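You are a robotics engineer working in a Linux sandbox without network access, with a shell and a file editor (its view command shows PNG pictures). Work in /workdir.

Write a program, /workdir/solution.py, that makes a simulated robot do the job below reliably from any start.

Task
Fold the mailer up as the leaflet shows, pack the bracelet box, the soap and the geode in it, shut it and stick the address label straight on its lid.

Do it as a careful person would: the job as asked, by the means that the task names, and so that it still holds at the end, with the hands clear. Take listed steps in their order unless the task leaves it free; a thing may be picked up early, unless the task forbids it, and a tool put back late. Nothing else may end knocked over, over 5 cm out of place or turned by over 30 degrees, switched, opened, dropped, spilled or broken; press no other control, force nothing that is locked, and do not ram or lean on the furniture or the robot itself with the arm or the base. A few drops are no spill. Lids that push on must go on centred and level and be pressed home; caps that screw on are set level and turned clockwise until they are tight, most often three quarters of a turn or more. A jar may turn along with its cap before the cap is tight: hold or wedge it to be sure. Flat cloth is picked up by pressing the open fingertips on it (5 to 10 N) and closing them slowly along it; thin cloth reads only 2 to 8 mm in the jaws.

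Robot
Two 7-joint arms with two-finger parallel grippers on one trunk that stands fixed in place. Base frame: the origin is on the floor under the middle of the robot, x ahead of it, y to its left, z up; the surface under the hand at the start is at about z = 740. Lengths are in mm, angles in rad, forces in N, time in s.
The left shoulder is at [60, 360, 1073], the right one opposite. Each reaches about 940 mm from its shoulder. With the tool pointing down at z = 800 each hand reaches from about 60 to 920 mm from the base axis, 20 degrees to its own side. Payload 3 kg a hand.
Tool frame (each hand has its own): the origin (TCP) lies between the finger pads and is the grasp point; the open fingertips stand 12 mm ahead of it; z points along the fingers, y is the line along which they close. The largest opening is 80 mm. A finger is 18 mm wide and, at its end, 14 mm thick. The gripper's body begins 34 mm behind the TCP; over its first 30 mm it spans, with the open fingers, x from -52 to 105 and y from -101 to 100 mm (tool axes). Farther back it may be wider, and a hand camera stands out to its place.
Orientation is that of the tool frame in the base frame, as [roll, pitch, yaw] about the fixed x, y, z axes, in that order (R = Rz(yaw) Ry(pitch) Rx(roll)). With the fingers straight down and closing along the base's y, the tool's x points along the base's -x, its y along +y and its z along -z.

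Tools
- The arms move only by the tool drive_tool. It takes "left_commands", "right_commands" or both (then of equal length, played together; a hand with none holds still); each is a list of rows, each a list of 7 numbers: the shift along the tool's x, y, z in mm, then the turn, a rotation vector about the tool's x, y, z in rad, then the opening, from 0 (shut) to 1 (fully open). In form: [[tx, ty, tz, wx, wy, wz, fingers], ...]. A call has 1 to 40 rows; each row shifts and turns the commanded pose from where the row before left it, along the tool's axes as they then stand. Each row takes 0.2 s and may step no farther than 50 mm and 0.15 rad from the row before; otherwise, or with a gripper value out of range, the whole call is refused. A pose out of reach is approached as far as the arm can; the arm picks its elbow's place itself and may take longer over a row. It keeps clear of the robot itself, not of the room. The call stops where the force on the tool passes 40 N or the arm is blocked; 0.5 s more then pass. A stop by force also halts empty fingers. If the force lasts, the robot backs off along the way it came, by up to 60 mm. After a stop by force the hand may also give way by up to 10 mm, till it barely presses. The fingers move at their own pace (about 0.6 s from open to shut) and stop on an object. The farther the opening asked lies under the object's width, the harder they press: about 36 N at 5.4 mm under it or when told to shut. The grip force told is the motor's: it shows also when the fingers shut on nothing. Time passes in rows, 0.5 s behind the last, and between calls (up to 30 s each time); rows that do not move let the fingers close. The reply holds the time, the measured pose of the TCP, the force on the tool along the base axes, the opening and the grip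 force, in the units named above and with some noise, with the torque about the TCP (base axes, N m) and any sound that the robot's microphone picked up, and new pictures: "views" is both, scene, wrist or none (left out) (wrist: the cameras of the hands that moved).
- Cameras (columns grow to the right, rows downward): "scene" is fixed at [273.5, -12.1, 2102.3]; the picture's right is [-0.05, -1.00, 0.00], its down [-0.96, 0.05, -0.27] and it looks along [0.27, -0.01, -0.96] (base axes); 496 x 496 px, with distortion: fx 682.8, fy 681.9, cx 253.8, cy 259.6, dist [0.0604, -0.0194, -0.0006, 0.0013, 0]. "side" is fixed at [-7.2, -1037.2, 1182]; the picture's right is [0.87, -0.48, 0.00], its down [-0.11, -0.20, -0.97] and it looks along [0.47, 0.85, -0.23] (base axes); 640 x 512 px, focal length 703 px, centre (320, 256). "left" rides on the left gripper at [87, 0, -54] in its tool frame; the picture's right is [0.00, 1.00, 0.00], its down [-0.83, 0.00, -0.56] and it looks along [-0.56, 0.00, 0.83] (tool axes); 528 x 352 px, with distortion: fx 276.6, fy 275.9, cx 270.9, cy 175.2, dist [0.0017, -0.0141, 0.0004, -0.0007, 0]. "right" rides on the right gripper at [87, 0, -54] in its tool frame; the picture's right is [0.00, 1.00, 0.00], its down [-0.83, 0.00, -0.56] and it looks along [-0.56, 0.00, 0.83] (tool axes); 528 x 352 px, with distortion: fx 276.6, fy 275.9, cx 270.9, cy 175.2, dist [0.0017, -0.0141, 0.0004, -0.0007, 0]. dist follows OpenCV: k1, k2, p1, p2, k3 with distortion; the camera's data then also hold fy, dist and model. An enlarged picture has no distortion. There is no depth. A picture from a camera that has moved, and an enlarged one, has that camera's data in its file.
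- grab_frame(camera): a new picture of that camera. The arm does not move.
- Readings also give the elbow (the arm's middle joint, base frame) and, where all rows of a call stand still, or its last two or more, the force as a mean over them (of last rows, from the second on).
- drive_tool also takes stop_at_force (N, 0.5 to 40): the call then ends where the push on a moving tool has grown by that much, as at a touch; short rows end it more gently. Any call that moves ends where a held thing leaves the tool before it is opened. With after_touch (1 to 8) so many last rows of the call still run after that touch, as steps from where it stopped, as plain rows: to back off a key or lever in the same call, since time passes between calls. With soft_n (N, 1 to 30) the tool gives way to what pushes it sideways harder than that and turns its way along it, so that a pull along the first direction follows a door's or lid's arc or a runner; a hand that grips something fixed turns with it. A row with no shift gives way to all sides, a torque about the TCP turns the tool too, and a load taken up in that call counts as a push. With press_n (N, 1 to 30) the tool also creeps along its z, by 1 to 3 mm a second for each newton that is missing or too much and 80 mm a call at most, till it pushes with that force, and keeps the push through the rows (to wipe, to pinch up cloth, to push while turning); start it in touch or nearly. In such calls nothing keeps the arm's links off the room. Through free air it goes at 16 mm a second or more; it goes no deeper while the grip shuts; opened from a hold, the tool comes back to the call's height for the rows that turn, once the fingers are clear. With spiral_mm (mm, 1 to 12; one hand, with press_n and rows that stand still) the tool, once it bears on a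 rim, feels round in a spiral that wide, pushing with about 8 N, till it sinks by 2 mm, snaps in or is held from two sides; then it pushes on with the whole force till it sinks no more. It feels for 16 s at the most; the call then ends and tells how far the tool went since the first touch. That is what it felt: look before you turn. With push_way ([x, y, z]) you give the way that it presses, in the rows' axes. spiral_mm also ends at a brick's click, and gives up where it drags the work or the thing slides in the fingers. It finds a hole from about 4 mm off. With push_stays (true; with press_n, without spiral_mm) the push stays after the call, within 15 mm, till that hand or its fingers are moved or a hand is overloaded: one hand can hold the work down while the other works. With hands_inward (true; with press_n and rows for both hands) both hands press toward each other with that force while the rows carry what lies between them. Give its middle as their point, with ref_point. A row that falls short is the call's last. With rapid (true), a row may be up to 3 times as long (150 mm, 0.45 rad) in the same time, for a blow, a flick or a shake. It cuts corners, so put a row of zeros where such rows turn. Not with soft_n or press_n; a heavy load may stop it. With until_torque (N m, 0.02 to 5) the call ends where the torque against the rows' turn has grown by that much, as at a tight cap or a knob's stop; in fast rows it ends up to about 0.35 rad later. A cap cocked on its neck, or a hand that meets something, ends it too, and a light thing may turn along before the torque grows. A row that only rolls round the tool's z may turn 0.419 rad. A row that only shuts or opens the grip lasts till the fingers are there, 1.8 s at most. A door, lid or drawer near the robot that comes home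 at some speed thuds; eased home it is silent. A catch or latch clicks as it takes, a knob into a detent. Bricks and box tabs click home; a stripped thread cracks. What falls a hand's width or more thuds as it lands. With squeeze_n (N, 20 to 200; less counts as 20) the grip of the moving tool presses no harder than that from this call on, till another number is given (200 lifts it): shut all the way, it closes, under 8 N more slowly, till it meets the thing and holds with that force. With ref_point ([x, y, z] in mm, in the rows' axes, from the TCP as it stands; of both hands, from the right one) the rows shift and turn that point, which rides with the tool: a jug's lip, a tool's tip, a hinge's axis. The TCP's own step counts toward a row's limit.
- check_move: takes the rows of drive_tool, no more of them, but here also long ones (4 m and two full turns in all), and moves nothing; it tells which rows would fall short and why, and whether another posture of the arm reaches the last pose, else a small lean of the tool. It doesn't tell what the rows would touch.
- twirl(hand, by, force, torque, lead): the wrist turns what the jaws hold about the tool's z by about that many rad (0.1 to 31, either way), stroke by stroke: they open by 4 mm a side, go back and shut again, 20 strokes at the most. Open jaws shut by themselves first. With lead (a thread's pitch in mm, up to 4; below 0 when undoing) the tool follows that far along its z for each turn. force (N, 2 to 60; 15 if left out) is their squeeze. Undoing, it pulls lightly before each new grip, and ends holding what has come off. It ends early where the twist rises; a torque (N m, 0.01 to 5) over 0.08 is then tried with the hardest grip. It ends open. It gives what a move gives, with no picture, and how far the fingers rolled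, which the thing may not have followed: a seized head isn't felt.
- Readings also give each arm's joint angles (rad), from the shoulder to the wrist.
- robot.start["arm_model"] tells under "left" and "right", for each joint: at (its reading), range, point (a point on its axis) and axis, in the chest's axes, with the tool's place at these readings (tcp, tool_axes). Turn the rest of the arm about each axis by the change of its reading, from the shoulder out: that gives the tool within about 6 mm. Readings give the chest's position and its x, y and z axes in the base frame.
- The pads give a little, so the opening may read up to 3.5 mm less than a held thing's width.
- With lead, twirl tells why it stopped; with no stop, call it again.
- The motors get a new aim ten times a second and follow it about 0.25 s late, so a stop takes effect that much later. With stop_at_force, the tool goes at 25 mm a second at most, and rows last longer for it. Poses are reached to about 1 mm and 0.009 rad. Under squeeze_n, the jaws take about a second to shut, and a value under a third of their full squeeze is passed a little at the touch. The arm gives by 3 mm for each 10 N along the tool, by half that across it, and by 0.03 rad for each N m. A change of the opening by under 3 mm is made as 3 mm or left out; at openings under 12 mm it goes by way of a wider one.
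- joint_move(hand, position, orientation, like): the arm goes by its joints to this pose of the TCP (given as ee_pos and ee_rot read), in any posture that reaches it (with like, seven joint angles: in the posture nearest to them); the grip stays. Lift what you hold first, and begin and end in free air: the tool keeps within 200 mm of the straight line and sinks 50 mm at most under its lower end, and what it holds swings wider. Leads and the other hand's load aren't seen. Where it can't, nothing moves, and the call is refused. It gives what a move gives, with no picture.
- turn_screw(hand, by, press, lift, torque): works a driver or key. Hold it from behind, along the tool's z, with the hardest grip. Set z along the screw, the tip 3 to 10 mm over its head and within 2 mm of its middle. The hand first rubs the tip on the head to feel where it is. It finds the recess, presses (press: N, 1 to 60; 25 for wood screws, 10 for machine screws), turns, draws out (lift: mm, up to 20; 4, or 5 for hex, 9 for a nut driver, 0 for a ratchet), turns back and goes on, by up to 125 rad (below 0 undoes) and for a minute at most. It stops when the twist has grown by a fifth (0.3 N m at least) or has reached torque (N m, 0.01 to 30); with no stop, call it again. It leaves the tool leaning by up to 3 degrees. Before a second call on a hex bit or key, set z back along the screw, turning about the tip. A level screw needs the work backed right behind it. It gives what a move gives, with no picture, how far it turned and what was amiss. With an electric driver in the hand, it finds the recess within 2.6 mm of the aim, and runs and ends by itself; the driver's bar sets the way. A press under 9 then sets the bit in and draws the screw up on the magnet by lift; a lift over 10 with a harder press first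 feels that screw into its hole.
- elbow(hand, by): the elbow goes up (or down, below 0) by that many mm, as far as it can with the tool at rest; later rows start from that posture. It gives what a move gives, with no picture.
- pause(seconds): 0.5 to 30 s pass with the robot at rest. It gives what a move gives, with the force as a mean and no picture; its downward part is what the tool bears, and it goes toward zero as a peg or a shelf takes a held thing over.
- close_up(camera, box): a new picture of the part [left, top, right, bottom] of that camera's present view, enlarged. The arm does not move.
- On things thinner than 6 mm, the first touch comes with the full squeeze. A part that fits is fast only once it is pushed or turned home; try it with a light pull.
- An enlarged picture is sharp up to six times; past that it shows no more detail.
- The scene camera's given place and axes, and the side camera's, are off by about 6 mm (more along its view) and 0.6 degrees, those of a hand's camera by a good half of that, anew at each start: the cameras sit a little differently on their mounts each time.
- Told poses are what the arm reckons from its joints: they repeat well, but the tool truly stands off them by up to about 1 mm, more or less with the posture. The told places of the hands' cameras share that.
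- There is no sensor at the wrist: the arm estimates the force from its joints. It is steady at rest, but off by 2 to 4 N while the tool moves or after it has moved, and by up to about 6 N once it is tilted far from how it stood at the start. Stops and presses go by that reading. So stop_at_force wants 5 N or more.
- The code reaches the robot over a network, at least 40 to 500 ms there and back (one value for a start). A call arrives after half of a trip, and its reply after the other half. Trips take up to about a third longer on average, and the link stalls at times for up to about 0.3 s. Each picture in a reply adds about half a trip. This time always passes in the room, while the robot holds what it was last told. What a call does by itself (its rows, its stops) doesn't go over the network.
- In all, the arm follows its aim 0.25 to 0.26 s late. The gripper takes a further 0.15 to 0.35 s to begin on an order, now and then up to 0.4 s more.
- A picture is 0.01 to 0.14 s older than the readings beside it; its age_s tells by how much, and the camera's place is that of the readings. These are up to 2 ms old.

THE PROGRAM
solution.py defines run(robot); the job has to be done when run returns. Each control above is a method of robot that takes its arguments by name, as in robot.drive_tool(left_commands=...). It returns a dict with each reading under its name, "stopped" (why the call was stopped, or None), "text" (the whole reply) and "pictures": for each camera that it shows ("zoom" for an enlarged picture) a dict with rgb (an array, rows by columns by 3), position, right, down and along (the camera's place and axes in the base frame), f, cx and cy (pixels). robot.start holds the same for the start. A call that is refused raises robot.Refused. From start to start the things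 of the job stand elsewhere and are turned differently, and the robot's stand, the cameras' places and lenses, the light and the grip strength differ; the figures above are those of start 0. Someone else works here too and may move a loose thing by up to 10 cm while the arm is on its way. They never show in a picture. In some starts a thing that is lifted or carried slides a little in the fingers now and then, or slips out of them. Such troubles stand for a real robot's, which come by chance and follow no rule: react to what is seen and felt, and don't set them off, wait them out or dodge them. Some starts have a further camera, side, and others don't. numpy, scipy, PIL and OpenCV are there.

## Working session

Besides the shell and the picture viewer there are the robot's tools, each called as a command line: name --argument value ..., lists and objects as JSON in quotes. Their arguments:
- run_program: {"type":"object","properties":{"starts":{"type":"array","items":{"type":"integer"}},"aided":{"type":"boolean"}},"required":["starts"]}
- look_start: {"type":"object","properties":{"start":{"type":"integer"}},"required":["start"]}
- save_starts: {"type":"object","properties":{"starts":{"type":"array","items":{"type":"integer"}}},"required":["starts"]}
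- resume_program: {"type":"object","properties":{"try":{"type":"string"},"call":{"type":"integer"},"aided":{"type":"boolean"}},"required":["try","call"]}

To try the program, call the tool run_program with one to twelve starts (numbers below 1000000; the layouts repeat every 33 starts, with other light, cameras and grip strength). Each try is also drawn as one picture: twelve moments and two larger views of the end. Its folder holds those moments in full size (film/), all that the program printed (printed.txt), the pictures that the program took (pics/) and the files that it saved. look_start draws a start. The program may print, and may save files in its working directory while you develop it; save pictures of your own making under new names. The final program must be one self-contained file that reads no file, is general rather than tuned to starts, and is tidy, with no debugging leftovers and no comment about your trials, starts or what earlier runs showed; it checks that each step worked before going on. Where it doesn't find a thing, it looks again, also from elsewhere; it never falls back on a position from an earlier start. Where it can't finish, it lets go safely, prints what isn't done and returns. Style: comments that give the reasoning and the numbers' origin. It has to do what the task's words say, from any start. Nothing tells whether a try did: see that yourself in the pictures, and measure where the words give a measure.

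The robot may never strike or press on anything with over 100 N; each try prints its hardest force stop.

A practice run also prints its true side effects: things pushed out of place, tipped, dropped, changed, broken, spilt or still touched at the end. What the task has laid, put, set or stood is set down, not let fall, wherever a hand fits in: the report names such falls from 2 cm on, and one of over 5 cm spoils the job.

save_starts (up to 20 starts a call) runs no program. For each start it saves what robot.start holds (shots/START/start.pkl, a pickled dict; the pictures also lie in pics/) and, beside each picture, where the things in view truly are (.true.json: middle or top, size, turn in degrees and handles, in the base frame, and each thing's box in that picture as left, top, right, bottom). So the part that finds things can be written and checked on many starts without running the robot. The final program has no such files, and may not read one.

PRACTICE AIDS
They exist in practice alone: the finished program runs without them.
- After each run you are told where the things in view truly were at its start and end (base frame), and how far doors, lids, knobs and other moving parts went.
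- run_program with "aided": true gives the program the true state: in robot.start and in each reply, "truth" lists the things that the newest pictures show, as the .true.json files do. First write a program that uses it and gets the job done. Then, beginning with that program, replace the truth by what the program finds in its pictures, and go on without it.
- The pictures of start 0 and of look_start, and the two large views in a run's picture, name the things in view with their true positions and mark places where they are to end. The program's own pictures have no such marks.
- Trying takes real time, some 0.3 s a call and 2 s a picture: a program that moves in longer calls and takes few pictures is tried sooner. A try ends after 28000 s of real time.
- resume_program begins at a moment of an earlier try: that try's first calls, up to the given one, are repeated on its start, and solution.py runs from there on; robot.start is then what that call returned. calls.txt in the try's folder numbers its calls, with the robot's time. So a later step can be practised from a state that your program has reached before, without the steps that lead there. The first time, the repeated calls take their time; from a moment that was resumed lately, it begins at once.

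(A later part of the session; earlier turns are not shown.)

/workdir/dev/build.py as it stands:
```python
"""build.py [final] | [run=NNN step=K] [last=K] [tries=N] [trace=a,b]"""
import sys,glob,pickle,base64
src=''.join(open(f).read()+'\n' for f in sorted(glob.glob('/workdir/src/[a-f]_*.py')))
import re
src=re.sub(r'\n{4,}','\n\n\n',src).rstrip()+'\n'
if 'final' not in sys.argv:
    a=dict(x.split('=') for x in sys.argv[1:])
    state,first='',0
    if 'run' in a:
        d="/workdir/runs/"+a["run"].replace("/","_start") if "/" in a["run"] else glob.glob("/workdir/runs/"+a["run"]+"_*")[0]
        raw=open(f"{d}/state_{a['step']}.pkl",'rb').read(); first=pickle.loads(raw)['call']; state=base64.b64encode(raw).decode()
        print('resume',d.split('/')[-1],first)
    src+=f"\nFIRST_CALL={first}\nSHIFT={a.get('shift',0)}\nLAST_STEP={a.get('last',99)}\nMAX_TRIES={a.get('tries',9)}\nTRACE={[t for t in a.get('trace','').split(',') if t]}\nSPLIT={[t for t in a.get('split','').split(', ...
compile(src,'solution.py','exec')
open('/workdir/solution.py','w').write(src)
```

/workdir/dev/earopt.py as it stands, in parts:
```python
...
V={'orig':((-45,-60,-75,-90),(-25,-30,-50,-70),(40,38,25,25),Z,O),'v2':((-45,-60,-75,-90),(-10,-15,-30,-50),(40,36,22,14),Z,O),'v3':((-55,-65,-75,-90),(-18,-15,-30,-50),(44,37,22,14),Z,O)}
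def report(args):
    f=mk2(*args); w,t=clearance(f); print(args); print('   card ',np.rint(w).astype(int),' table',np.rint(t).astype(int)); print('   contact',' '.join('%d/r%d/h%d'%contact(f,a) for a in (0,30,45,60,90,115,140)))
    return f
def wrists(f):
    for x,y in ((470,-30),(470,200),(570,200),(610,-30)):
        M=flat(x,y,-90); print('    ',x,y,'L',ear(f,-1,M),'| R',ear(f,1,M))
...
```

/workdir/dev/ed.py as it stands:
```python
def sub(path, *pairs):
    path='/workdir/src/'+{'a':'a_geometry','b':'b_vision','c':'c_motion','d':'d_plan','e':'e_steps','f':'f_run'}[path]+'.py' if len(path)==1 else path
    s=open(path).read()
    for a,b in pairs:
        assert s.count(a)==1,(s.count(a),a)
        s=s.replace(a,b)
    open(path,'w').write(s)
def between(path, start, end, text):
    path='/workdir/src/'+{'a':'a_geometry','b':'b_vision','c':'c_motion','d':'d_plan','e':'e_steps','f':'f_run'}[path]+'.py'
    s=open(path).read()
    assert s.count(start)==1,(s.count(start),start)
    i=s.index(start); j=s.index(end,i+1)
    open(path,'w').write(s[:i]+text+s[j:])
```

```bash
cd /workdir && cat dev/earopt.py && cat dev/x20.py
```

```text
exec(open('/workdir/dev/gaps3.py').read().replace("__main__","x"))
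def boxpts(x,y,z,d=9):
    g=np.stack(np.meshgrid(*[np.linspace(a,b,max(2,int((b-a)/d)+1)) for a,b in (x,y,z)]),-1).reshape(-1,3)
    on=np.zeros(len(g),bool)
    for k,(a,b) in enumerate((x,y,z)): on|=np.isclose(g[:,k],a)|np.isclose(g[:,k],b)
    return g[on]
cyl=lambda r,z0,z1:np.array([[r*cos(a),r*sin(a),z] for a in range(0,360,20) for z in np.arange(z0,z1+1,15)])
BODY=np.vstack([boxpts((-18,18),(-98,98),(-58,-35),12),boxpts((-27,27),(-98,98),(-103,-62),14),boxpts((78,105),(-14,14),(-82,-52)),boxpts((-52,-28),(-17,17),(-92,-55),8),cyl(46,-185,-110),cyl(55,-260,-185),boxpts((-20,25),(-85,-40),(-160,-110),20)])
FINGER=np.vstack([boxpts((-8,8),(-13,13),(-8,12),5),boxpts((-9,9),(-18,18),(-22,-10),5),boxpts((-10,10),(-25,25),(-34,-22),6)])
def planes(name):
    c=np.array(PANELS[name][3],float); e=np.roll(c,-1,0)-c; n=e[:,::-1]*[1,-1]; n/=np.linalg.norm(n,axis=1,keepdims=True); n*=np.sign(((c-c.mean(0))*n).sum(1,keepdims=True))
    return n,(n*c).sum(1)
PL={n:planes(n) for n in PANELS}
def pdist(name,Finv,P):
    P=apply(Finv,P); n,c=PL[name]
    return np.hypot(np.maximum((P[:,:2]@n.T-c).max(1),0),np.maximum(abs(P[:,2]-1.5)-1.5,0)).min()
def states(a):
    Bs=(60,75,86,96) if a<90 else (58,72,86)
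    return [{n:np.linalg.inv(f) for n,f in panel_frames({'x':0,'y':0,'yaw':0,'back':B,'lid':L,'tuck':18,'front':80}).items() if n in('right wing','lid','tuck','front','right front ear','back')} for B in Bs for L in (-24,-10)]
ANG=(0,15,30,45,60,75,88,105,122,140); ST={a:states(a) for a in ANG}; M0=flat(0,0,0)
def mk2(cams,tos,leans,zs,offs,knots=(0,45,90,135),r=38):
    def f(s, angle, gap=0.):
        camera, lean_to, lean, z, offset = (np.interp(angle, knots, values) for values in (cams,tos,leans,zs,offs))
        if s < 0: camera, lean_to = 180 - camera, 180 - lean_to
        u, v = np.array([90, 54 + .14 * z]) + r * unit(-angle) + (offset + gap) * unit(90 - angle)
        return tip([s * u, v, z], down(camera, lean_to, lean))
    return f
def contact(f,a,B=82):
    """how far the finger is from the ear (<0 inside), and where"""
    P=apply(np.linalg.inv(panel_frames({'x':0,'y':0,'yaw':0,'back':B,'right back ear':a})['right back ear']),apply(M0@f(1,a),FINGER))
    n,c=PL['right back ear']; ins=(P[:,:2]@n.T-c).max(1)<1
    if not ins.any(): return 99,0,0
    k=np.argmax(np.where(ins,P[:,2],-99)); return -P[k,2],P[k,0]-90,P[k,1]-54
def clearance(f,names=('right wing','lid','tuck','front','right front ear','back')):
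    w=[];t=[]
    for a in ANG:
        P=apply(M0@f(1,a),BODY); t.append(P[:,2].min()-TABLE-3)
        w.append(min(pdist(n,s[n],P) for s in ST[a] for n in names))
    return np.array(w),np.array(t)
Z=(34,34,30,22);O=(21,16,16,15)
V={'orig':((-45,-60,-75,-90),(-25,-30,-50,-70),(40,38,25,25),Z,O),'v2':((-45,-60,-75,-90),(-10,-15,-30,-50),(40,36,22,14),Z,O),'v3':((-55,-65,-75,-90),(-18,-15,-30,-50),(44,37,22,14),Z,O)}
def report(args):
    f=mk2(*args); w,t=clearance(f); print(args); print('   card ',np.rint(w).astype(int),' table',np.rint(t).astype(int)); print('   contact',' '.join('%d/r%d/h%d'%contact(f,a) for a in (0,30,45,60,90,115,140)))
    return f
def wrists(f):
    for x,y in ((470,-30),(470,200),(570,200),(610,-30)):
        M=flat(x,y,-90); print('    ',x,y,'L',ear(f,-1,M),'| R',ear(f,1,M))
if __name__=='__main__':
    for n,args in V.items(): print(n); f=report(args)
    wrists(mk2(*V['orig'])); print(); wrists(mk2(*V['v3']))
VARIANT = ((-55, -70, -85, -90), (-20, -18, -24, -45), (41, 37, 28, 16), (29, 39, 42, 26), (21, 16, 15, 15))
def experiment(job):
    arms = job.arms
    def f(s, angle, gap=0.):
        camera, lean_to, lean, z, offset = (np.interp(angle, (0, 45, 90, 135), values) for values in VARIANT)
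        if s < 0:
            camera, lean_to = 180 - camera, 180 - lean_to
        u, v = np.array([90, 54 + .14 * z]) + 38 * unit(-angle) + (offset + gap) * unit(90 - angle)
        return tip([s * u, v, z], down(camera, lean_to, lean))
    s = 1
    job.hold_flap(-s)
    M, hand = job.frame(), HAND_ON[s]
    start = M @ f(s, 0, 16)
    arms.travel({hand: moved(start, s * 25 * M[:3, 0])}, {hand: 0.})
    arms.move({hand: start})
    log('holder', arms.elbow_out('left'), arms.readings['left_force'], np.round(arms.readings['left_joint angles'], 2).tolist())
    for a in np.linspace(0, 140, 11):
        arms.move({hand: M @ f(s, a)})
        F, T = (M[:3, :3].T @ arms.readings[hand + k] for k in ('_force', '_ft_torque'))
        job.view('scene', apply(M, [0, 60, 60]))
        st = SPY.state()
        print(f'a={a:.0f} F', np.rint(F), 'T', np.round(T, 2).tolist(), {SHORT[k]: round(st[k]) for k in ('right back ear', 'back', 'lid', 'right outer', 'right wing') if k in st}, 'wing', np.rint(apply(np.linalg.inv(M), SPY.truth['mailer right lid wing']['centre'])))
        if np.linalg.norm(F) > 20:
            break
```

```bash
cd /workdir && cat src/d_plan.py
```

```text
# ---------------------------------------------------------------- hand poses in the mailer's frame

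LID_CREASE = np.array([54., 59.])       # (v, z) of the lid's crease once the back wall stands
LID_TOP, WALL_TOP = 60.5, 61.
EARS = {1: 'back ear', -1: 'front ear'}
FLAP = ('outer', 'top', 'inner')        # the parts of a side wall
EAR_CORNER = (114.3, 107.7)             # on the flat blank; the highest point of an ear whose wall leans out
PALM = 46.5                             # from the fingertips
LID_LENGTH, TUCK_LENGTH, WALL_LENGTH = 104., 51.3, 57.5
SQUEEZE_JAWS = {'left': 0., 'right': 80.}
LABEL_PLACE = np.array([10., 2.])       # the leaflet shows the label a little right of the lid's middle
LABEL_ON_LID = flat(*LABEL_PLACE, 90, LID_TOP)


def holding(v, toward, lean):
    """Open fingertips on the flat card at v, the hand leant out of the way toward +v or -v."""
    return tip([0, v, CARD], down(90 * toward, 90 * toward, lean), x=8)


def underneath(v, z, toward, lean):
    """The upper edge of open fingertips at (v, z), reaching in under a panel from +v or -v."""
    return tip([0, v, z], down(90 * toward, 90 * toward, lean), x=-8)


def at_edge(crease, way, length, angle, push):
    """The flat outer side of an open finger against the cut edge of a panel that stands at `angle`, aimed `push` into it."""
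    radius = length - push
    point = [25, crease + way * (radius * cos(angle) + .9 * sin(angle)), CARD / 2 + radius * sin(angle) - .9 * cos(angle)]
    return finger_edge(point, down(180), [0, -way], 80)


def under_front(angle, lean, overlap, length=WALL_LENGTH):
    """Fingers under the front wall, `overlap` past its edge."""
    edge = np.array([-54 - length * cos(angle) - 1.5 * sin(angle), 1.5 + length * sin(angle) - 1.5 * cos(angle)])
    slope = max(angle, 90 - lean)
    return underneath(*(edge + overlap * np.array([cos(slope), -sin(slope)])), -1, lean)


def under_back(angle, radius, most=50):
    """Fingers at an angle and radius about the back wall's crease, leant as far as the camera clears the table."""
    height = radius * sin(angle)
    return underneath(54 + radius * cos(angle), height, 1, min(most, ramp(height, 11, 24, 45, 43, 58, 50)))


def behind_ear(s, angle, gap=0.):
    """Closed fingers behind the back ear on side s, leant so as to dodge the lid's wing.

    Leant farther toward the robot, the hand would line up with its forearm, and the wrist could flip."""
    camera, lean_to, lean, z, offset = (np.interp(angle, (0, 45, 90, 135), values) for values in (
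        (-55, -65, -75, -90), (-18, -15, -30, -50), (44, 37, 22, 14), (34, 34, 30, 22), (21, 16, 16, 15)))
    if s < 0:
        camera, lean_to = 180 - camera, 180 - lean_to
    u, v = np.array([90, 54 + .14 * z]) + 38 * unit(-angle) + (offset + gap) * unit(90 - angle)
    return tip([s * u, v, z], down(camera, lean_to, lean))


def astride_ear(s, angle):
    """Fingers astride the front ear on side s, near its tip so that they clear the wall when it is overfolded.

    They hold the wall 5 degrees off square, which keeps the ear's lower edge off the base."""
    way = 90 - s * (90 - angle)
    return pose([s * 90, -54, CARD / 2], rotation([5, 0, 0])) @ tip([*(38 * unit(way)), 32.5], down(way + 180))


def on_side(s, u, v, z):
    """Fingertips that press down on side s, the hand turned and leant to leave room for the other one."""
    return tip([s * u, v, z], down(90 - 90 * s, 90 - 90 * s, 8))


def beside_flap(s, u, z, lean=0., opening=80., v=0.):
    """The inward finger's outer edge at (u, z) on side s, the hand leant outward."""
    return finger_edge([s * u, v, z], down(-90, 90 - 90 * s, lean), [-s, 0], opening)


def past_flap_tip(outer, top, inner, overlap, lean):
    """(u, z) of a finger that lies against a side flap with these folds, `overlap` past its tip."""
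    total = outer + top + inner
    return (np.array([93, 1.5]) + 58 * unit(outer) + 7 * unit(outer + top) + 55.2 * unit(total)
            + 1.5 * unit(total - 90) - overlap * unit(max(total, 90 - lean)))


def at_wing(s, angle, gap=0.):
    """Closed fingers, coming from the side, with their corner 37 mm out on a wing of the upright lid."""
    radius = ramp(angle, 0, 36, 30, 30, 60, 26, 90, 27, 120, 36, 150, 41)
    offset = ramp(angle, 0, 15.5, 30, 14, 60, 9, 90, 3, 120, 9, 150, 14) + gap
    point = np.array([81.3, 56]) + radius * unit(-angle) + offset * unit(90 - angle)
    return tip([s * point[0], point[1], 122], down(90 - 90 * s, 90 - 90 * s, 70))


def astride_nose(rise, tuck, opening=None, lean=None):
    """One fingertip on the lid, which stands `rise` over shut, and one on the tuck flap. Also gives the opening."""
    def way(angle):
        return unit(180 - angle)
    on_lid = LID_CREASE + 75 * way(rise) + 1.5 * way(rise + 90)
    on_tuck = LID_CREASE + LID_LENGTH * way(rise) + 22 * way(rise - tuck) + 1.5 * way(rise - tuck + 90)
    opening = np.linalg.norm(on_lid - on_tuck) if opening is None else opening
    lean = bearing(on_lid - on_tuck) if lean is None else lean
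    return tip([0, *(on_lid - opening / 2 * unit(lean))], down(180, -90, lean)), opening


def at_label(skew, back, z, lean=52):
    """In the label's frame: the right hand at its near right corner, turned `skew` from its length toward the robot.

    19 mm before the feeder the lower finger clears the peel bar; leant 52 degrees the hand clears the table."""
    return tip([*([-19, -30] + back * unit(-90 - skew)), z], down(180 - skew, -90 - skew, lean))


def laying_label(skew, height, back=0.):
    """The right hand with the label's corner `height` over the lid and its far end at its place."""
    free = np.array([76, -42]) @ unit(-skew)        # how far the label stands out of the fingers
    corner = LABEL_PLACE + [32, -19] + (np.sqrt(free ** 2 - height ** 2) - free + back) * unit(-skew)
    return tip([*corner, LID_TOP + height], down(-90 - skew, -skew, 59))


# ---------------------------------------------------------------- where to work

def stance(poses, outline):
    return np.vstack([balls_at(P, opening) for P, opening in poses] + [np.c_[outline, np.zeros(len(outline))]])


# The farthest that hands and card stand out while the front and back walls are folded (lid to the left) ...
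WALL_STANCE = stance([(at_edge(-54, -1, WALL_LENGTH, 0, -8), 80), (under_front(17, 26, 8, 72), 80),
                      (under_front(70, 35, 10, 75), 80), (at_edge(215.5, 1, TUCK_LENGTH, 0, -8), 80),
                      (underneath(285, 12, 1, 24), 80)], BLANK_POINTS)
# ... while the ears and side walls are (lid away from the robot), with the circle that the flaps sweep in the turn to there ...
SIDE_STANCE = stance([(P, opening) for s in SIDE for P, opening in (
    (moved(behind_ear(s, 0, 16), [25 * s, 0, 0]), 0), (behind_ear(s, 45), 0), (beside_flap(s, 224, 0), 80),
    (beside_flap(s, 225, 52, 15, v=-14), 80))],
    [[*(222 * unit(a)), 0] for a in (*range(-10, 110, 6), *range(170, 290, 6))])
# ... and while the box is packed, shut and labelled.
LID_STANCE = stance([(moved(at_wing(s, angle, 15), [u * s, 0, 0]), 0) for s in SIDE for angle in (0, 80) for u in (0, 45)]
                    + [(laying_label(0, 18, back), 13) for back in (0, 50)],
                    [[135 * s, v, 0] for s in SIDE for v in (-75, 110)])


def stance_gap(room, balls, frame):
    return (room.fixed_gaps(apply(frame, balls[:, :3])) - balls[:, 3]).min()


def work_place(room, balls, yaw, liked_y, ys):
    """The place on the table, within both arms' reach, that leaves the stance the most room."""
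    nearest = max(470., room.edge + 75)
    liked_x = np.clip(room.edge + 130, 520, 570)

    def worth(place):
        gap = stance_gap(room, balls, flat(*place, yaw))
        return min(gap, 20) + .25 * min(gap, 45) - .05 * abs(place[0] - liked_x) - .04 * abs(place[1] - liked_y)
    x, y = max(((x, y) for x in np.arange(nearest, max(nearest, 610) + 1, 10) for y in ys), key=worth)
    return {'x': x, 'y': float(y), 'yaw': float(yaw)}


def squeezes(sector):
    """Pairs of points on opposite edges (right hand's, left hand's) for a blank turned near `sector`."""
    if sector % 180:
        pairs = [((u, v), (-u, v)) for u, v in ((139.2, 78), (213.2, 0), (130.4, 175), (139.2, -78))]
    else:
        pairs = [((s * a, -111.5), (s * b, v)) for a, b, v in ((28, 28, 266.8), (50, 106, 202)) for s in SIDE]
    return [pair if sector in (-90, 0) else pair[::-1] for pair in pairs]


def squeezing(pair, push):
    """Both hands' poses with a finger's flat side on the table against each of a pair of edges.

    The right hand reaches over the card with open jaws and uses its outer finger: that keeps its body off the feeder.
    Both lean a little, since a fingertip that comes down flat jars the arm."""
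    across = bearing(np.subtract(pair[1], pair[0]))
    return {'right': tip([*(pair[0] + push * unit(across)), .7], down(across + 90, across + 180, 3), y=-40),
            'left': tip([*(pair[1] - push * unit(across)), 0], down(across + 90, across + 180, 2), y=-14)}


def squeeze_stance(pair):
    return stance([(P, SQUEEZE_JAWS[hand]) for hand, P in squeezing(pair, -9).items()], BLANK_POINTS[::2])


def between(a, b, count):
    """Frames of a blank that slides and turns about its centre of area from state a to state b."""
    centre = np.array([0, 60., 0])
    start, end = (apply(frame_of(state), centre) for state in (a, b))
    turn = wrap(b['yaw'] - a['yaw'])
    return [flat(*(start + t * (end - start))[:2], a['yaw'] + t * turn) @ pose(-centre) for t in np.linspace(0, 1, count)]


def slide_cost(room, frames, pair, mind_goods):
    balls = squeeze_stance(pair)
    points = np.array([apply(frame, balls[:, :3]) for frame in frames])
    gaps = np.minimum(room.fixed_gaps(points), room.goods_gaps(points)) if mind_goods else room.fixed_gaps(points)
    margins = [(gaps - balls[:, 3]).min(1), np.array([apply(frame, [0, 60, 0])[0] for frame in frames]) - room.edge - 35]
    for (hand, P), point in zip(squeezing(pair, -9).items(), pair):
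        finger = np.array([apply(frame, [*point, 0])[0] for frame in frames])
        middle = np.array([(frame @ P)[:2, 3] for frame in frames])
        # Fingers stay on the table, in front of the trunk and within the 814 mm that an upright hand reaches.
        margins += [finger - room.edge + 5, middle[:, 0] - 310, 800 - np.linalg.norm(middle - SHOULDER[hand], axis=1)]
    margins = np.array(margins)
    return (np.maximum(30 - margins, 0) ** 2 + 30 * np.maximum(6 - margins, 0) ** 2).sum(0).mean()


def plan_slides(room, start, goal, mind_goods=True):
    """Slides (pair of edges, end state) that take the flat blank to the goal, a quarter turn at most each."""
    yaw = wrap(start['yaw'])
    sign = int(np.sign(yaw))
    sectors = [sign * turn for turn in range(90 * int(np.ceil(max(abs(yaw) - 58, 0) / 90)), -1, -90)]

    def leg(a, b, sector, count):
        frames = between(a, b, count)
        cost, pair = min((slide_cost(room, frames, pair, mind_goods) + 10 * rank, pair)
                         for rank, pair in enumerate(squeezes(sector)))
        return cost + .002 * ((a['x'] - b['x']) ** 2 + (a['y'] - b['y']) ** 2), pair

    ways = [(0., start, [])]
    for sector in sectors:
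        stops = [goal]
        if sector:
            stops = [{'x': x, 'y': y, 'yaw': sector - sign * turn} for turn in (35, 45, 55)
                     for x in room.edge + np.arange(60, 320, 30) for y in np.arange(-160., 240, 30)]
            stops = sorted(stops, key=lambda stop: leg(stop, stop, sector, 1)[0] + leg(stop, stop, sector - sign * 90, 1)[0] + .001 * sum(
                (stop[k] - end[k]) ** 2 for k in 'xy' for end in (start, goal)))[:14]
        reached = []
        for stop in stops:
            options = [(cost, slides, leg(at, stop, sector, 9)) for cost, at, slides in ways]
            cost, slides, (more, pair) = min(options, key=lambda option: option[0] + option[2][0])
            reached.append((cost + more, stop, slides + [(pair, stop)]))
        ways = reached
    return ways[0][2]


def work_places(room):
    """Where the walls, the sides and the lid are folded. The feeder and the room's other things decide."""
    return {'walls': work_place(room, WALL_STANCE, 0, -70, range(-130, 150, 10)),
            'sides': work_place(room, SIDE_STANCE, -90, 30, range(-30, 210, 10)),
            'lid': work_place(room, LID_STANCE, -90, 30, range(-30, 210, 10))}


def ground_in_use(room, slides, places):
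    """Distance of each place of the room's grid from where card or a low part of a hand will pass."""
    used = np.zeros(room.GRID.shape[:2], np.uint8)

    def mark(frame, balls):
        cells = (apply(frame, balls[:, :3])[:, 1::-1] - room.GRID[0, 0, 1::-1]) / room.CELL
        cv2.fillConvexPoly(used, cv2.convexHull(np.int32(cells[balls[:, 3] == 0])), 1)
        for cell, ball in zip(cells, balls):
            if ball[2] - ball[3] < 32:
                cv2.circle(used, tuple(int(c) for c in cell), int(ball[3] / room.CELL + 1), 1, -1)
    at = room.mailer
    mark(frame_of(at), stance([], BLANK_POINTS))
    for pair, stop in slides:
        for frame in between(at, stop, 9):
            mark(frame, squeeze_stance(pair))
        at = stop
    for place, balls in zip(places.values(), (WALL_STANCE, SIDE_STANCE, LID_STANCE)):
        mark(frame_of(place), balls)
    return ndimage.distance_transform_edt(used == 0) * room.CELL


def parking_place(room, name, near, in_use):
    """Bare table out of the work's way, well within the left arm's reach and clear of the other goods."""
    points = room.GRID
    reach = np.linalg.norm(points[..., :2] - SHOULDER['left'], axis=-1)
    radius = np.hypot(*GOODS[name][:2]) / 2
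    margin = np.minimum.reduce([
        in_use - radius, room.fixed_gaps(points) - 100, room.goods_gaps(points, name) - radius - 15,
        points[..., 0] - room.edge - radius + 10, 780 - reach, points[..., 0] - 330])
    worth = np.minimum(margin, 30) - .01 * np.linalg.norm(points[..., :2] - near, axis=-1)
    return points[np.unravel_index(np.argmax(worth), worth.shape)][:2]
```

```bash
cd /workdir && cat > /tmp/eo.py <<'EOF'
exec(open('/workdir/dev/earopt.py').read().replace("__name__=='__main__'","False"))
for args in [V['v3'],((-55, -70, -85, -90), (-20, -18, -24, -45), (41, 37, 28, 16), (29, 39, 42, 26), (21, 16, 15, 15)),((-55, -70, -85, -90), (-20, -18, -24, -45), (41, 37, 28, 16), (31, 39, 42, 26), (21, 16, 15, 15)),((-55, -68, -80, -90), (-20, -17, -27, -48), (42, 37, 24, 15), (31, 39, 42, 26), (21, 16, 15, 15))]:
    f=report(args); wrists(f)
EOF
time python3 /tmp/eo.py; cat dev/gaps3.py
```

```text
((-55, -65, -75, -90), (-18, -15, -30, -50), (44, 37, 22, 14), (34, 34, 30, 22), (21, 16, 16, 15))
   card  [0 5 7 8 1 0 0 9 9 5]  table [13 14 15 16 24 32 39 42 44 46]
   contact 2/r38/h41 1/r38/h32 0/r41/h31 1/r44/h28 0/r34/h29 0/r38/h23 0/r42/h20
     470 -30 L q6  0.55  0.45  0.14  0.12 q5 1.0..1.8 lim 0.59 | R q6  0.63  0.53  0.22  0.07 q5 1.1..1.8 lim 0.60
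     470 200 L q6  0.76  0.67  0.35  0.05 q5 1.4..1.6 lim 0.52 | R q6  0.20  0.09  0.03  0.34 q5 0.8..1.9 lim 0.52
     570 200 L q6  0.72  0.66  0.37  0.19 q5 0.9..1.2 lim 0.74 | R q6  0.14  0.18  0.20  0.47 q5 0.7..1.2 lim 0.71
     610 -30 L q6  0.44  0.41  0.25  0.34 q5 0.8..1.3 lim 0.82 | R q6  0.50  0.47  0.26  0.29 q5 0.8..1.3 lim 0.80
((-55, -70, -85, -90), (-20, -18, -24, -45), (41, 37, 28, 16), (29, 39, 42, 26), (21, 16, 15, 15))
   card  [ 0  4  5 10  5  0  0 11 11  6]  table [13 16 18 20 25 31 35 40 43 46]
   contact 0/r41/h40 1/r37/h34 0/r40/h37 0/r43/h37 1/r32/h43 0/r37/h32 0/r42/h24
     470 -30 L q6  0.47  0.41  0.21  0.07 q5 1.1..1.9 lim 0.56 | R q6  0.55  0.49  0.30  0.03 q5 1.2..1.8 lim 0.60
     470 200 L q6  0.68  0.64  0.45  0.08 q5 1.4..1.6 lim 0.50 | R q6  0.08 -0.03 -0.40 -0.58 q5 1.7..2.3 lim 0.00
     570 200 L q6  0.64  0.62  0.46  0.18 q5 1.0..1.2 lim 0.74 | R q6  0.09  0.13  0.16  0.41 q5 0.7..1.1 lim 0.67
     610 -30 L q6  0.37  0.36  0.27  0.30 q5 0.8..1.2 lim 0.79 | R q6  0.43  0.42  0.31  0.26 q5 0.8..1.2 lim 0.78
((-55, -70, -85, -90), (-20, -18, -24, -45), (41, 37, 28, 16), (31, 39, 42, 26), (21, 16, 15, 15))
   card  [ 0  3  5 10  5  0  0 11 11  6]  table [15 17 19 20 25 31 35 40 43 46]
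   contact 0/r41/h42 1/r37/h35 0/r40/h37 0/r43/h37 1/r32/h43 0/r37/h32 0/r42/h24
     470 -30 L q6  0.47  0.41  0.21  0.07 q5 1.1..1.8 lim 0.56 | R q6  0.55  0.49  0.30  0.03 q5 1.2..1.8 lim 0.60
     470 200 L q6  0.68  0.64  0.45  0.08 q5 1.4..1.6 lim 0.50 | R q6  0.08 -0.02 -0.41 -0.58 q5 1.7..2.3 lim 0.00
     570 200 L q6  0.65  0.62  0.46  0.18 q5 1.0..1.2 lim 0.75 | R q6  0.10  0.13  0.16  0.41 q5 0.7..1.1 lim 0.67
     610 -30 L q6  0.37  0.36  0.27  0.30 q5 0.8..1.2 lim 0.79 | R q6  0.43  0.42  0.31  0.26 q5 0.8..1.2 lim 0.78
((-55, -68, -80, -90), (-20, -17, -27, -48), (42, 37, 24, 15), (31, 39, 42, 26), (21, 16, 15, 15))
   card  [ 0  4  6 10  3  0  0 10 10  6]  table [13 17 18 21 29 37 45 47 48 48]
   contact 0/r41/h41 1/r38/h35 0/r41/h36 0/r43/h36 0/r33/h42 0/r37/h31 0/r42/h24
     470 -30 L q6  0.49  0.42  0.16  0.09 q5 1.0..1.9 lim 0.59 | R q6  0.57  0.50  0.24  0.05 q5 1.2..1.8 lim 0.60
     470 200 L q6  0.70  0.65  0.39  0.06 q5 1.4..1.5 lim 0.50 | R q6  0.11 -0.00  0.01  0.31 q5 0.8..1.9 lim 0.47
     570 200 L q6  0.66  0.63  0.41  0.18 q5 0.9..1.2 lim 0.74 | R q6  0.09  0.14  0.20  0.44 q5 0.6..1.1 lim 0.67
     610 -30 L q6  0.38  0.38  0.26  0.32 q5 0.7..1.3 lim 0.82 | R q6  0.44  0.44  0.29  0.27 q5 0.8..1.2 lim 0.80
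exec(open('/workdir/dev/man.py').read())
def mk(cams,tos,leans):
    def f(s, angle, gap=0.):
        camera, lean_to, lean, z, offset = (np.interp(angle, (0, 45, 90, 135), values) for values in (cams,tos,leans, (34, 34, 30, 22), (21, 16, 16, 15)))
        if s < 0: camera, lean_to = 180 - camera, 180 - lean_to
        u, v = np.array([90, 54 + .14 * z]) + 38 * unit(-angle) + (offset + gap) * unit(90 - angle)
        return tip([s * u, v, z], down(camera, lean_to, lean))
    return f
def clear(f,B,L):
    res=[]
    for a in (0,20,45,70,90,115,140):
        st={'x':0,'y':0,'yaw':0,'back':B,'lid':L,'front':81,'tuck':22,'right back ear':a}
        b=balls_at(flat(0,0,0)@f(1,a),0); g=[]
        for n,(fr,half) in zip(panel_frames(st),panel_boxes(st)):
            if n in('lid','right wing','back','tuck','front','right front ear'): g.append(((box_distance(fr,half,b[:,:3])-b[:,3]).min(),n))
        res.append('%3d%s'%(min(g)[0],min(g)[1].split()[-1][0]))
    return ' '.join(res)
def ear(f,s,M):
    h=HAND_ON[s]; st=M@f(s,0,16); H0=moved(st,s*25*M[:3,0])
    q=arrive_at(h,M,H0,0,True)
    path=[st]+[M@f(s,a) for a in np.linspace(0,140,8)]+[M@f(s,a) for a in (110,80,65)]
    qs=np.array(track(h,q,path)); lo,hi=np.transpose(st0['arm_model'][h]['range'])
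    return 'q6 '+' '.join('%5.2f'%x for x in qs[[1,3,5,8],5])+' q5 %.1f..%.1f lim %.2f'%(qs[:,4].min(),qs[:,4].max(),min((qs-lo).min(),(hi-qs).min()))
if __name__=='__main__':
  for args in (((-45,-60,-75,-90),(-25,-30,-50,-70),(40,38,25,25)),
             ((-45,-60,-75,-90),(-10,-15,-30,-50),(40,36,22,14)),
             ((-45,-60,-75,-90),(0,0,-20,-50),(40,36,20,12)),):
    f=mk(*args); print(args)
    for B,L in ((66,-28),(72,-20),(78,-10),(82,0)): print('  ',B,L,clear(f,B,L))
    for x,y in ((470,-30),(470,200),(570,200),(540,60),(610,-30)):
        M=flat(x,y,-90); print('    ',x,y,'L',ear(f,-1,M),'| R',ear(f,1,M))
real	0m7.074s
user	0m7.142s
sys	0m0.079s
```

```bash
cd /workdir && cat > /tmp/eo.py <<'EOF'
exec(open('/workdir/dev/earopt.py').read().replace("__name__=='__main__'","False"))
for args in [((-55,-65,-75,-90),(-18,-15,-30,-50),(44,37,22,14), (31, 39, 42, 26), (21, 16, 15, 15)),
((-55,-68,-82,-90),(-18,-14,-22,-45),(43,37,24,15), (31, 39, 42, 26), (21, 16, 15, 15)),
((-55,-70,-85,-90),(-18,-12,-16,-42),(43,37,25,15), (31, 39, 42, 26), (21, 16, 15, 15)),
]:
    f=report(args); wrists(f)
EOF
time python3 /tmp/eo.py; sed -n 425,500p src/e_steps.py; cat runs/101_start12/printed.txt | tail -20
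```

```text
((-55, -65, -75, -90), (-18, -15, -30, -50), (44, 37, 22, 14), (31, 39, 42, 26), (21, 16, 15, 15))
   card  [ 0  5  6  8  1  0  0 10 10  5]  table [10 14 17 21 32 42 51 51 51 50]
   contact 0/r42/h41 1/r38/h35 0/r41/h36 0/r44/h35 0/r34/h41 -1/r38/h31 0/r42/h24
     470 -30 L q6  0.55  0.45  0.14  0.12 q5 1.0..1.9 lim 0.61 | R q6  0.63  0.53  0.22  0.07 q5 1.1..1.8 lim 0.61
     470 200 L q6  0.76  0.67  0.36  0.06 q5 1.3..1.5 lim 0.50 | R q6  0.20  0.08  0.05  0.35 q5 0.8..1.9 lim 0.54
     570 200 L q6  0.72  0.66  0.38  0.19 q5 0.9..1.2 lim 0.73 | R q6  0.13  0.18  0.22  0.47 q5 0.6..1.2 lim 0.71
     610 -30 L q6  0.43  0.41  0.26  0.34 q5 0.7..1.3 lim 0.83 | R q6  0.50  0.47  0.28  0.29 q5 0.8..1.3 lim 0.81
((-55, -68, -82, -90), (-18, -14, -22, -45), (43, 37, 24, 15), (31, 39, 42, 26), (21, 16, 15, 15))
   card  [0 3 5 9 2 0 0 8 9 5]  table [12 14 16 19 27 35 43 45 46 47]
   contact 0/r42/h42 1/r38/h35 0/r41/h37 0/r43/h37 0/r32/h42 0/r37/h32 0/r42/h24
     470 -30 L q6  0.53  0.45  0.21  0.10 q5 1.0..1.8 lim 0.63 | R q6  0.61  0.53  0.28  0.06 q5 1.2..1.8 lim 0.64
     470 200 L q6  0.74  0.67  0.43  0.08 q5 1.3..1.5 lim 0.50 | R q6  0.17  0.08  0.06  0.30 q5 0.8..1.9 lim 0.58
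     570 200 L q6  0.70  0.67  0.46  0.20 q5 0.9..1.2 lim 0.74 | R q6  0.13  0.20  0.24  0.44 q5 0.6..1.1 lim 0.71
     610 -30 L q6  0.42  0.43  0.32  0.32 q5 0.7..1.3 lim 0.84 | R q6  0.49  0.48  0.34  0.28 q5 0.8..1.2 lim 0.83
((-55, -70, -85, -90), (-18, -12, -16, -42), (43, 37, 25, 15), (31, 39, 42, 26), (21, 16, 15, 15))
   card  [0 2 3 8 4 0 0 7 8 4]  table [12 13 15 18 25 32 39 42 45 46]
   contact 0/r42/h42 1/r38/h36 0/r40/h38 0/r43/h37 1/r31/h42 0/r37/h32 0/r42/h24
     470 -30 L q6  0.53  0.47  0.27  0.11 q5 1.0..1.8 lim 0.65 | R q6  0.61  0.55  0.34  0.08 q5 1.2..1.8 lim 0.63
     470 200 L q6  0.74  0.69  0.48  0.10 q5 1.3..1.4 lim 0.50 | R q6  0.17  0.10  0.10  0.29 q5 0.7..1.9 lim 0.63
     570 200 L q6  0.70  0.69  0.52  0.21 q5 0.9..1.2 lim 0.75 | R q6  0.13  0.23  0.28  0.43 q5 0.6..1.1 lim 0.71
     610 -30 L q6  0.42  0.45  0.38  0.32 q5 0.7..1.3 lim 0.86 | R q6  0.49  0.51  0.40  0.29 q5 0.7..1.2 lim 0.84
            raise Trouble('the front wall is not in the jaws')
        start, goal = room.mailer, self.places[place]
        self.expect(goal)
        turns = np.linspace(start['yaw'], goal['yaw'], int(abs(start['yaw'] - goal['yaw']) / 3) + 2)
        arms.move({'right': [flat(goal['x'], goal['y'], yaw) @ handle for yaw in turns]}, 12)
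        arms.grip('right', 60.)
        arms.move({'right': raised(arms.aim['right'], 50)})
        self.look()
        return self.is_at(place, 25, 8)

    # ------------------------------------------------------------ ears and side walls

    def hold_flap(self, s):
        self.hold(HAND_ON[s], self.frame() @ tip([s * 178, 0, CARD], down(90 - 90 * s)), 12)

    def fold_ears(self, s):
        """One hand holds the far side flap down, the other folds the two ears in."""
        self.hold_flap(-s)
        for name, fold in ((SIDE[s] + 'back ear', self.push_back_ear), (SIDE[s] + 'front ear', self.turn_front_ear)):
            if name not in self.creased or self.angle(name) < 72:
                fold(s, name)
                self.look([HAND_ON[s]])
        self.let_go(HAND_ON[-s])
        return min(self.angle(SIDE[s] + name) for name in EARS.values()) > 72

    def push_back_ear(self, s, name):
        arms, M, hand = self.arms, self.frame(), HAND_ON[s]
        first = max(0., self.angle(name) - 15)
        start = M @ behind_ear(s, first, 16)
        arms.travel({hand: moved(start, s * 25 * M[:3, 0])}, {hand: 0.})
        arms.move({hand: start})
        self.expect({name: 82.})
        arms.move({hand: [M @ behind_ear(s, angle) for angle in np.linspace(first, 140, 11)]})
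        arms.pause(5)
        self.creased.add(name)
        arms.move({hand: [M @ behind_ear(s, angle) for angle in (125, 110, 95, 80, 65)]})
        arms.move({hand: moved(arms.aim[hand], s * 40 * M[:3, 0] + [0, 0, 60])})

    def turn_front_ear(self, s, name):
        """A push on a front ear would fold its wall instead, so it is pinched and turned about its crease."""
        arms, M, hand = self.arms, self.frame(), HAND_ON[s]
        first = np.clip(self.angle(name), 0, 70)
        arms.travel({hand: raised(M @ astride_ear(s, first), 40)}, {hand: 70.})
        arms.move({hand: M @ astride_ear(s, first)}, 8)
        arms.grip(hand, 0., squeeze_n=20)
        if arms.opening(hand) < 1:
            raise Trouble(f'the {name} is not in the jaws')
        self.expect({name: 85.})
        arms.move({hand: [M @ astride_ear(s, angle) for angle in np.linspace(first, 144, 14)]})
        arms.pause(5)
        self.creased.add(name)
        arms.move({hand: [M @ astride_ear(s, angle) for angle in (130, 115, 100, 88)]})
        arms.grip(hand, 30.)
        arms.move({hand: raised(arms.aim[hand], 45)})

    def raise_flaps(self, attempt):
        """Lifts both side flaps by their tips at once, so that the two pushes cancel.

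        The first lift only curls the tips up; the second takes them with the fingers' flat sides."""
        arms, M = self.arms, self.frame()
        shift = dict.fromkeys(HANDS, np.zeros(3))

        def both(points, step=10.):
            arms.move({HAND_ON[s]: [moved(M @ beside_flap(s, *point), shift[HAND_ON[s]]) for point in points] for s in SIDE}, step)

        def by_edge(angle, push):
            return 93 + (120.2 - push) * cos(angle) + .9 * sin(angle), 1.5 + (120.2 - push) * sin(angle) - .9 * cos(angle)

        def by_side(angle):
            return (93 + ramp(angle, 2, 118, 15, 116.5, 40, 117, 90, 118) * cos(angle) + 1.5 * sin(angle),
                    118 * sin(angle) - ramp(angle, 2, 3.5, 40, 4, 70, 4.5))
        arms.travel({HAND_ON[s]: M @ beside_flap(s, 222, 28) for s in SIDE}, dict.fromkeys(HANDS, 80.))
        higher = arms.feel({HAND_ON[s]: M @ beside_flap(s, 222, 0) for s in SIDE})
        shift = {hand: np.array([0, 0, higher[hand] - .2]) for hand in HANDS}
        both([by_edge(0, -8)])
        both([by_edge(0, 3)], 2)
a=0 F [2. 4. 5.] T [-0.17, 0.41, 0.09] {'rbe': 11, 'ro': 0, 'rw': 0} wing [104. 101. 101.]
a=14 F [-0.  3. -2.] T [-0.15, 0.25, -0.08] {'rbe': 13, 'ro': 0, 'rw': 0} wing [103.  82. 108.]
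a=28 F [ 2.  3. -2.] T [0.01, 0.28, -0.05] {'rbe': 21, 'ro': 0, 'rw': 0} wing [101.  73. 114.]
a=42 F [ 2.  3. -1.] T [-0.15, 0.24, -0.13] {'rbe': 38, 'ro': 0, 'rw': 0} wing [100.  73. 116.]
a=56 F [ 2.  3. -0.] T [0.02, 0.26, -0.23] {'rbe': 53, 'ro': 0, 'rw': 0} wing [ 99.  74. 117.]
a=70 F [2. 2. 0.] T [-0.03, 0.09, -0.05] {'rbe': 69, 'ro': 0, 'rw': 0} wing [ 99.  76. 116.]
a=84 F [ 3.  2. -0.] T [-0.11, 0.33, -0.03] {'rbe': 82, 'ro': 0, 'rw': 0} wing [100.  79. 115.]
a=98 F [ 3.  2. -0.] T [0.02, 0.21, -0.28] {'rbe': 101, 'ro': 0, 'rw': 0} wing [102.  80. 111.]
a=112 F [3. 0. 1.] T [0.07, 0.32, -0.1] {'rbe': 117, 'ro': 0, 'rw': 0} wing [103.  83. 107.]
a=126 F [2. 0. 1.] T [0.03, 0.11, -0.21] {'rbe': 128, 'B': 75, 'ro': 0} wing [103.  83. 107.]
a=140 F [ 3. -1.  0.] T [0.1, 0.13, -0.08] {'rbe': 139, 'B': 71, 'ro': 0} wing [103.  83. 107.]
real	0m5.454s
user	0m5.536s
sys	0m0.076s
```

```bash
cd /workdir && cat > /tmp/e.py <<'EOF'
exec(open('/workdir/dev/ed.py').read())
sub('d',('''    Leant farther toward the robot, the hand would line up with its forearm, and the wrist could flip."""''',
'''    They rise with the ear: on a level path they would swing the wall forward, and with it the wing against the hand.
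    Leant farther toward the robot, the hand would line up with its forearm, and the wrist could flip."""'''),
('(-55, -65, -75, -90), (-18, -15, -30, -50), (44, 37, 22, 14), (34, 34, 30, 22), (21, 16, 16, 15)))',
 '(-55, -68, -82, -90), (-18, -14, -22, -45), (43, 37, 24, 15), (31, 39, 42, 26), (21, 16, 15, 15)))'))
EOF
python3 /tmp/e.py && python3 dev/build.py && rm -f /tmp/slid.pkl; df -h /workdir | tail -1
```

```text
/dev/vda        252G  4.6G   77G   6% /
```

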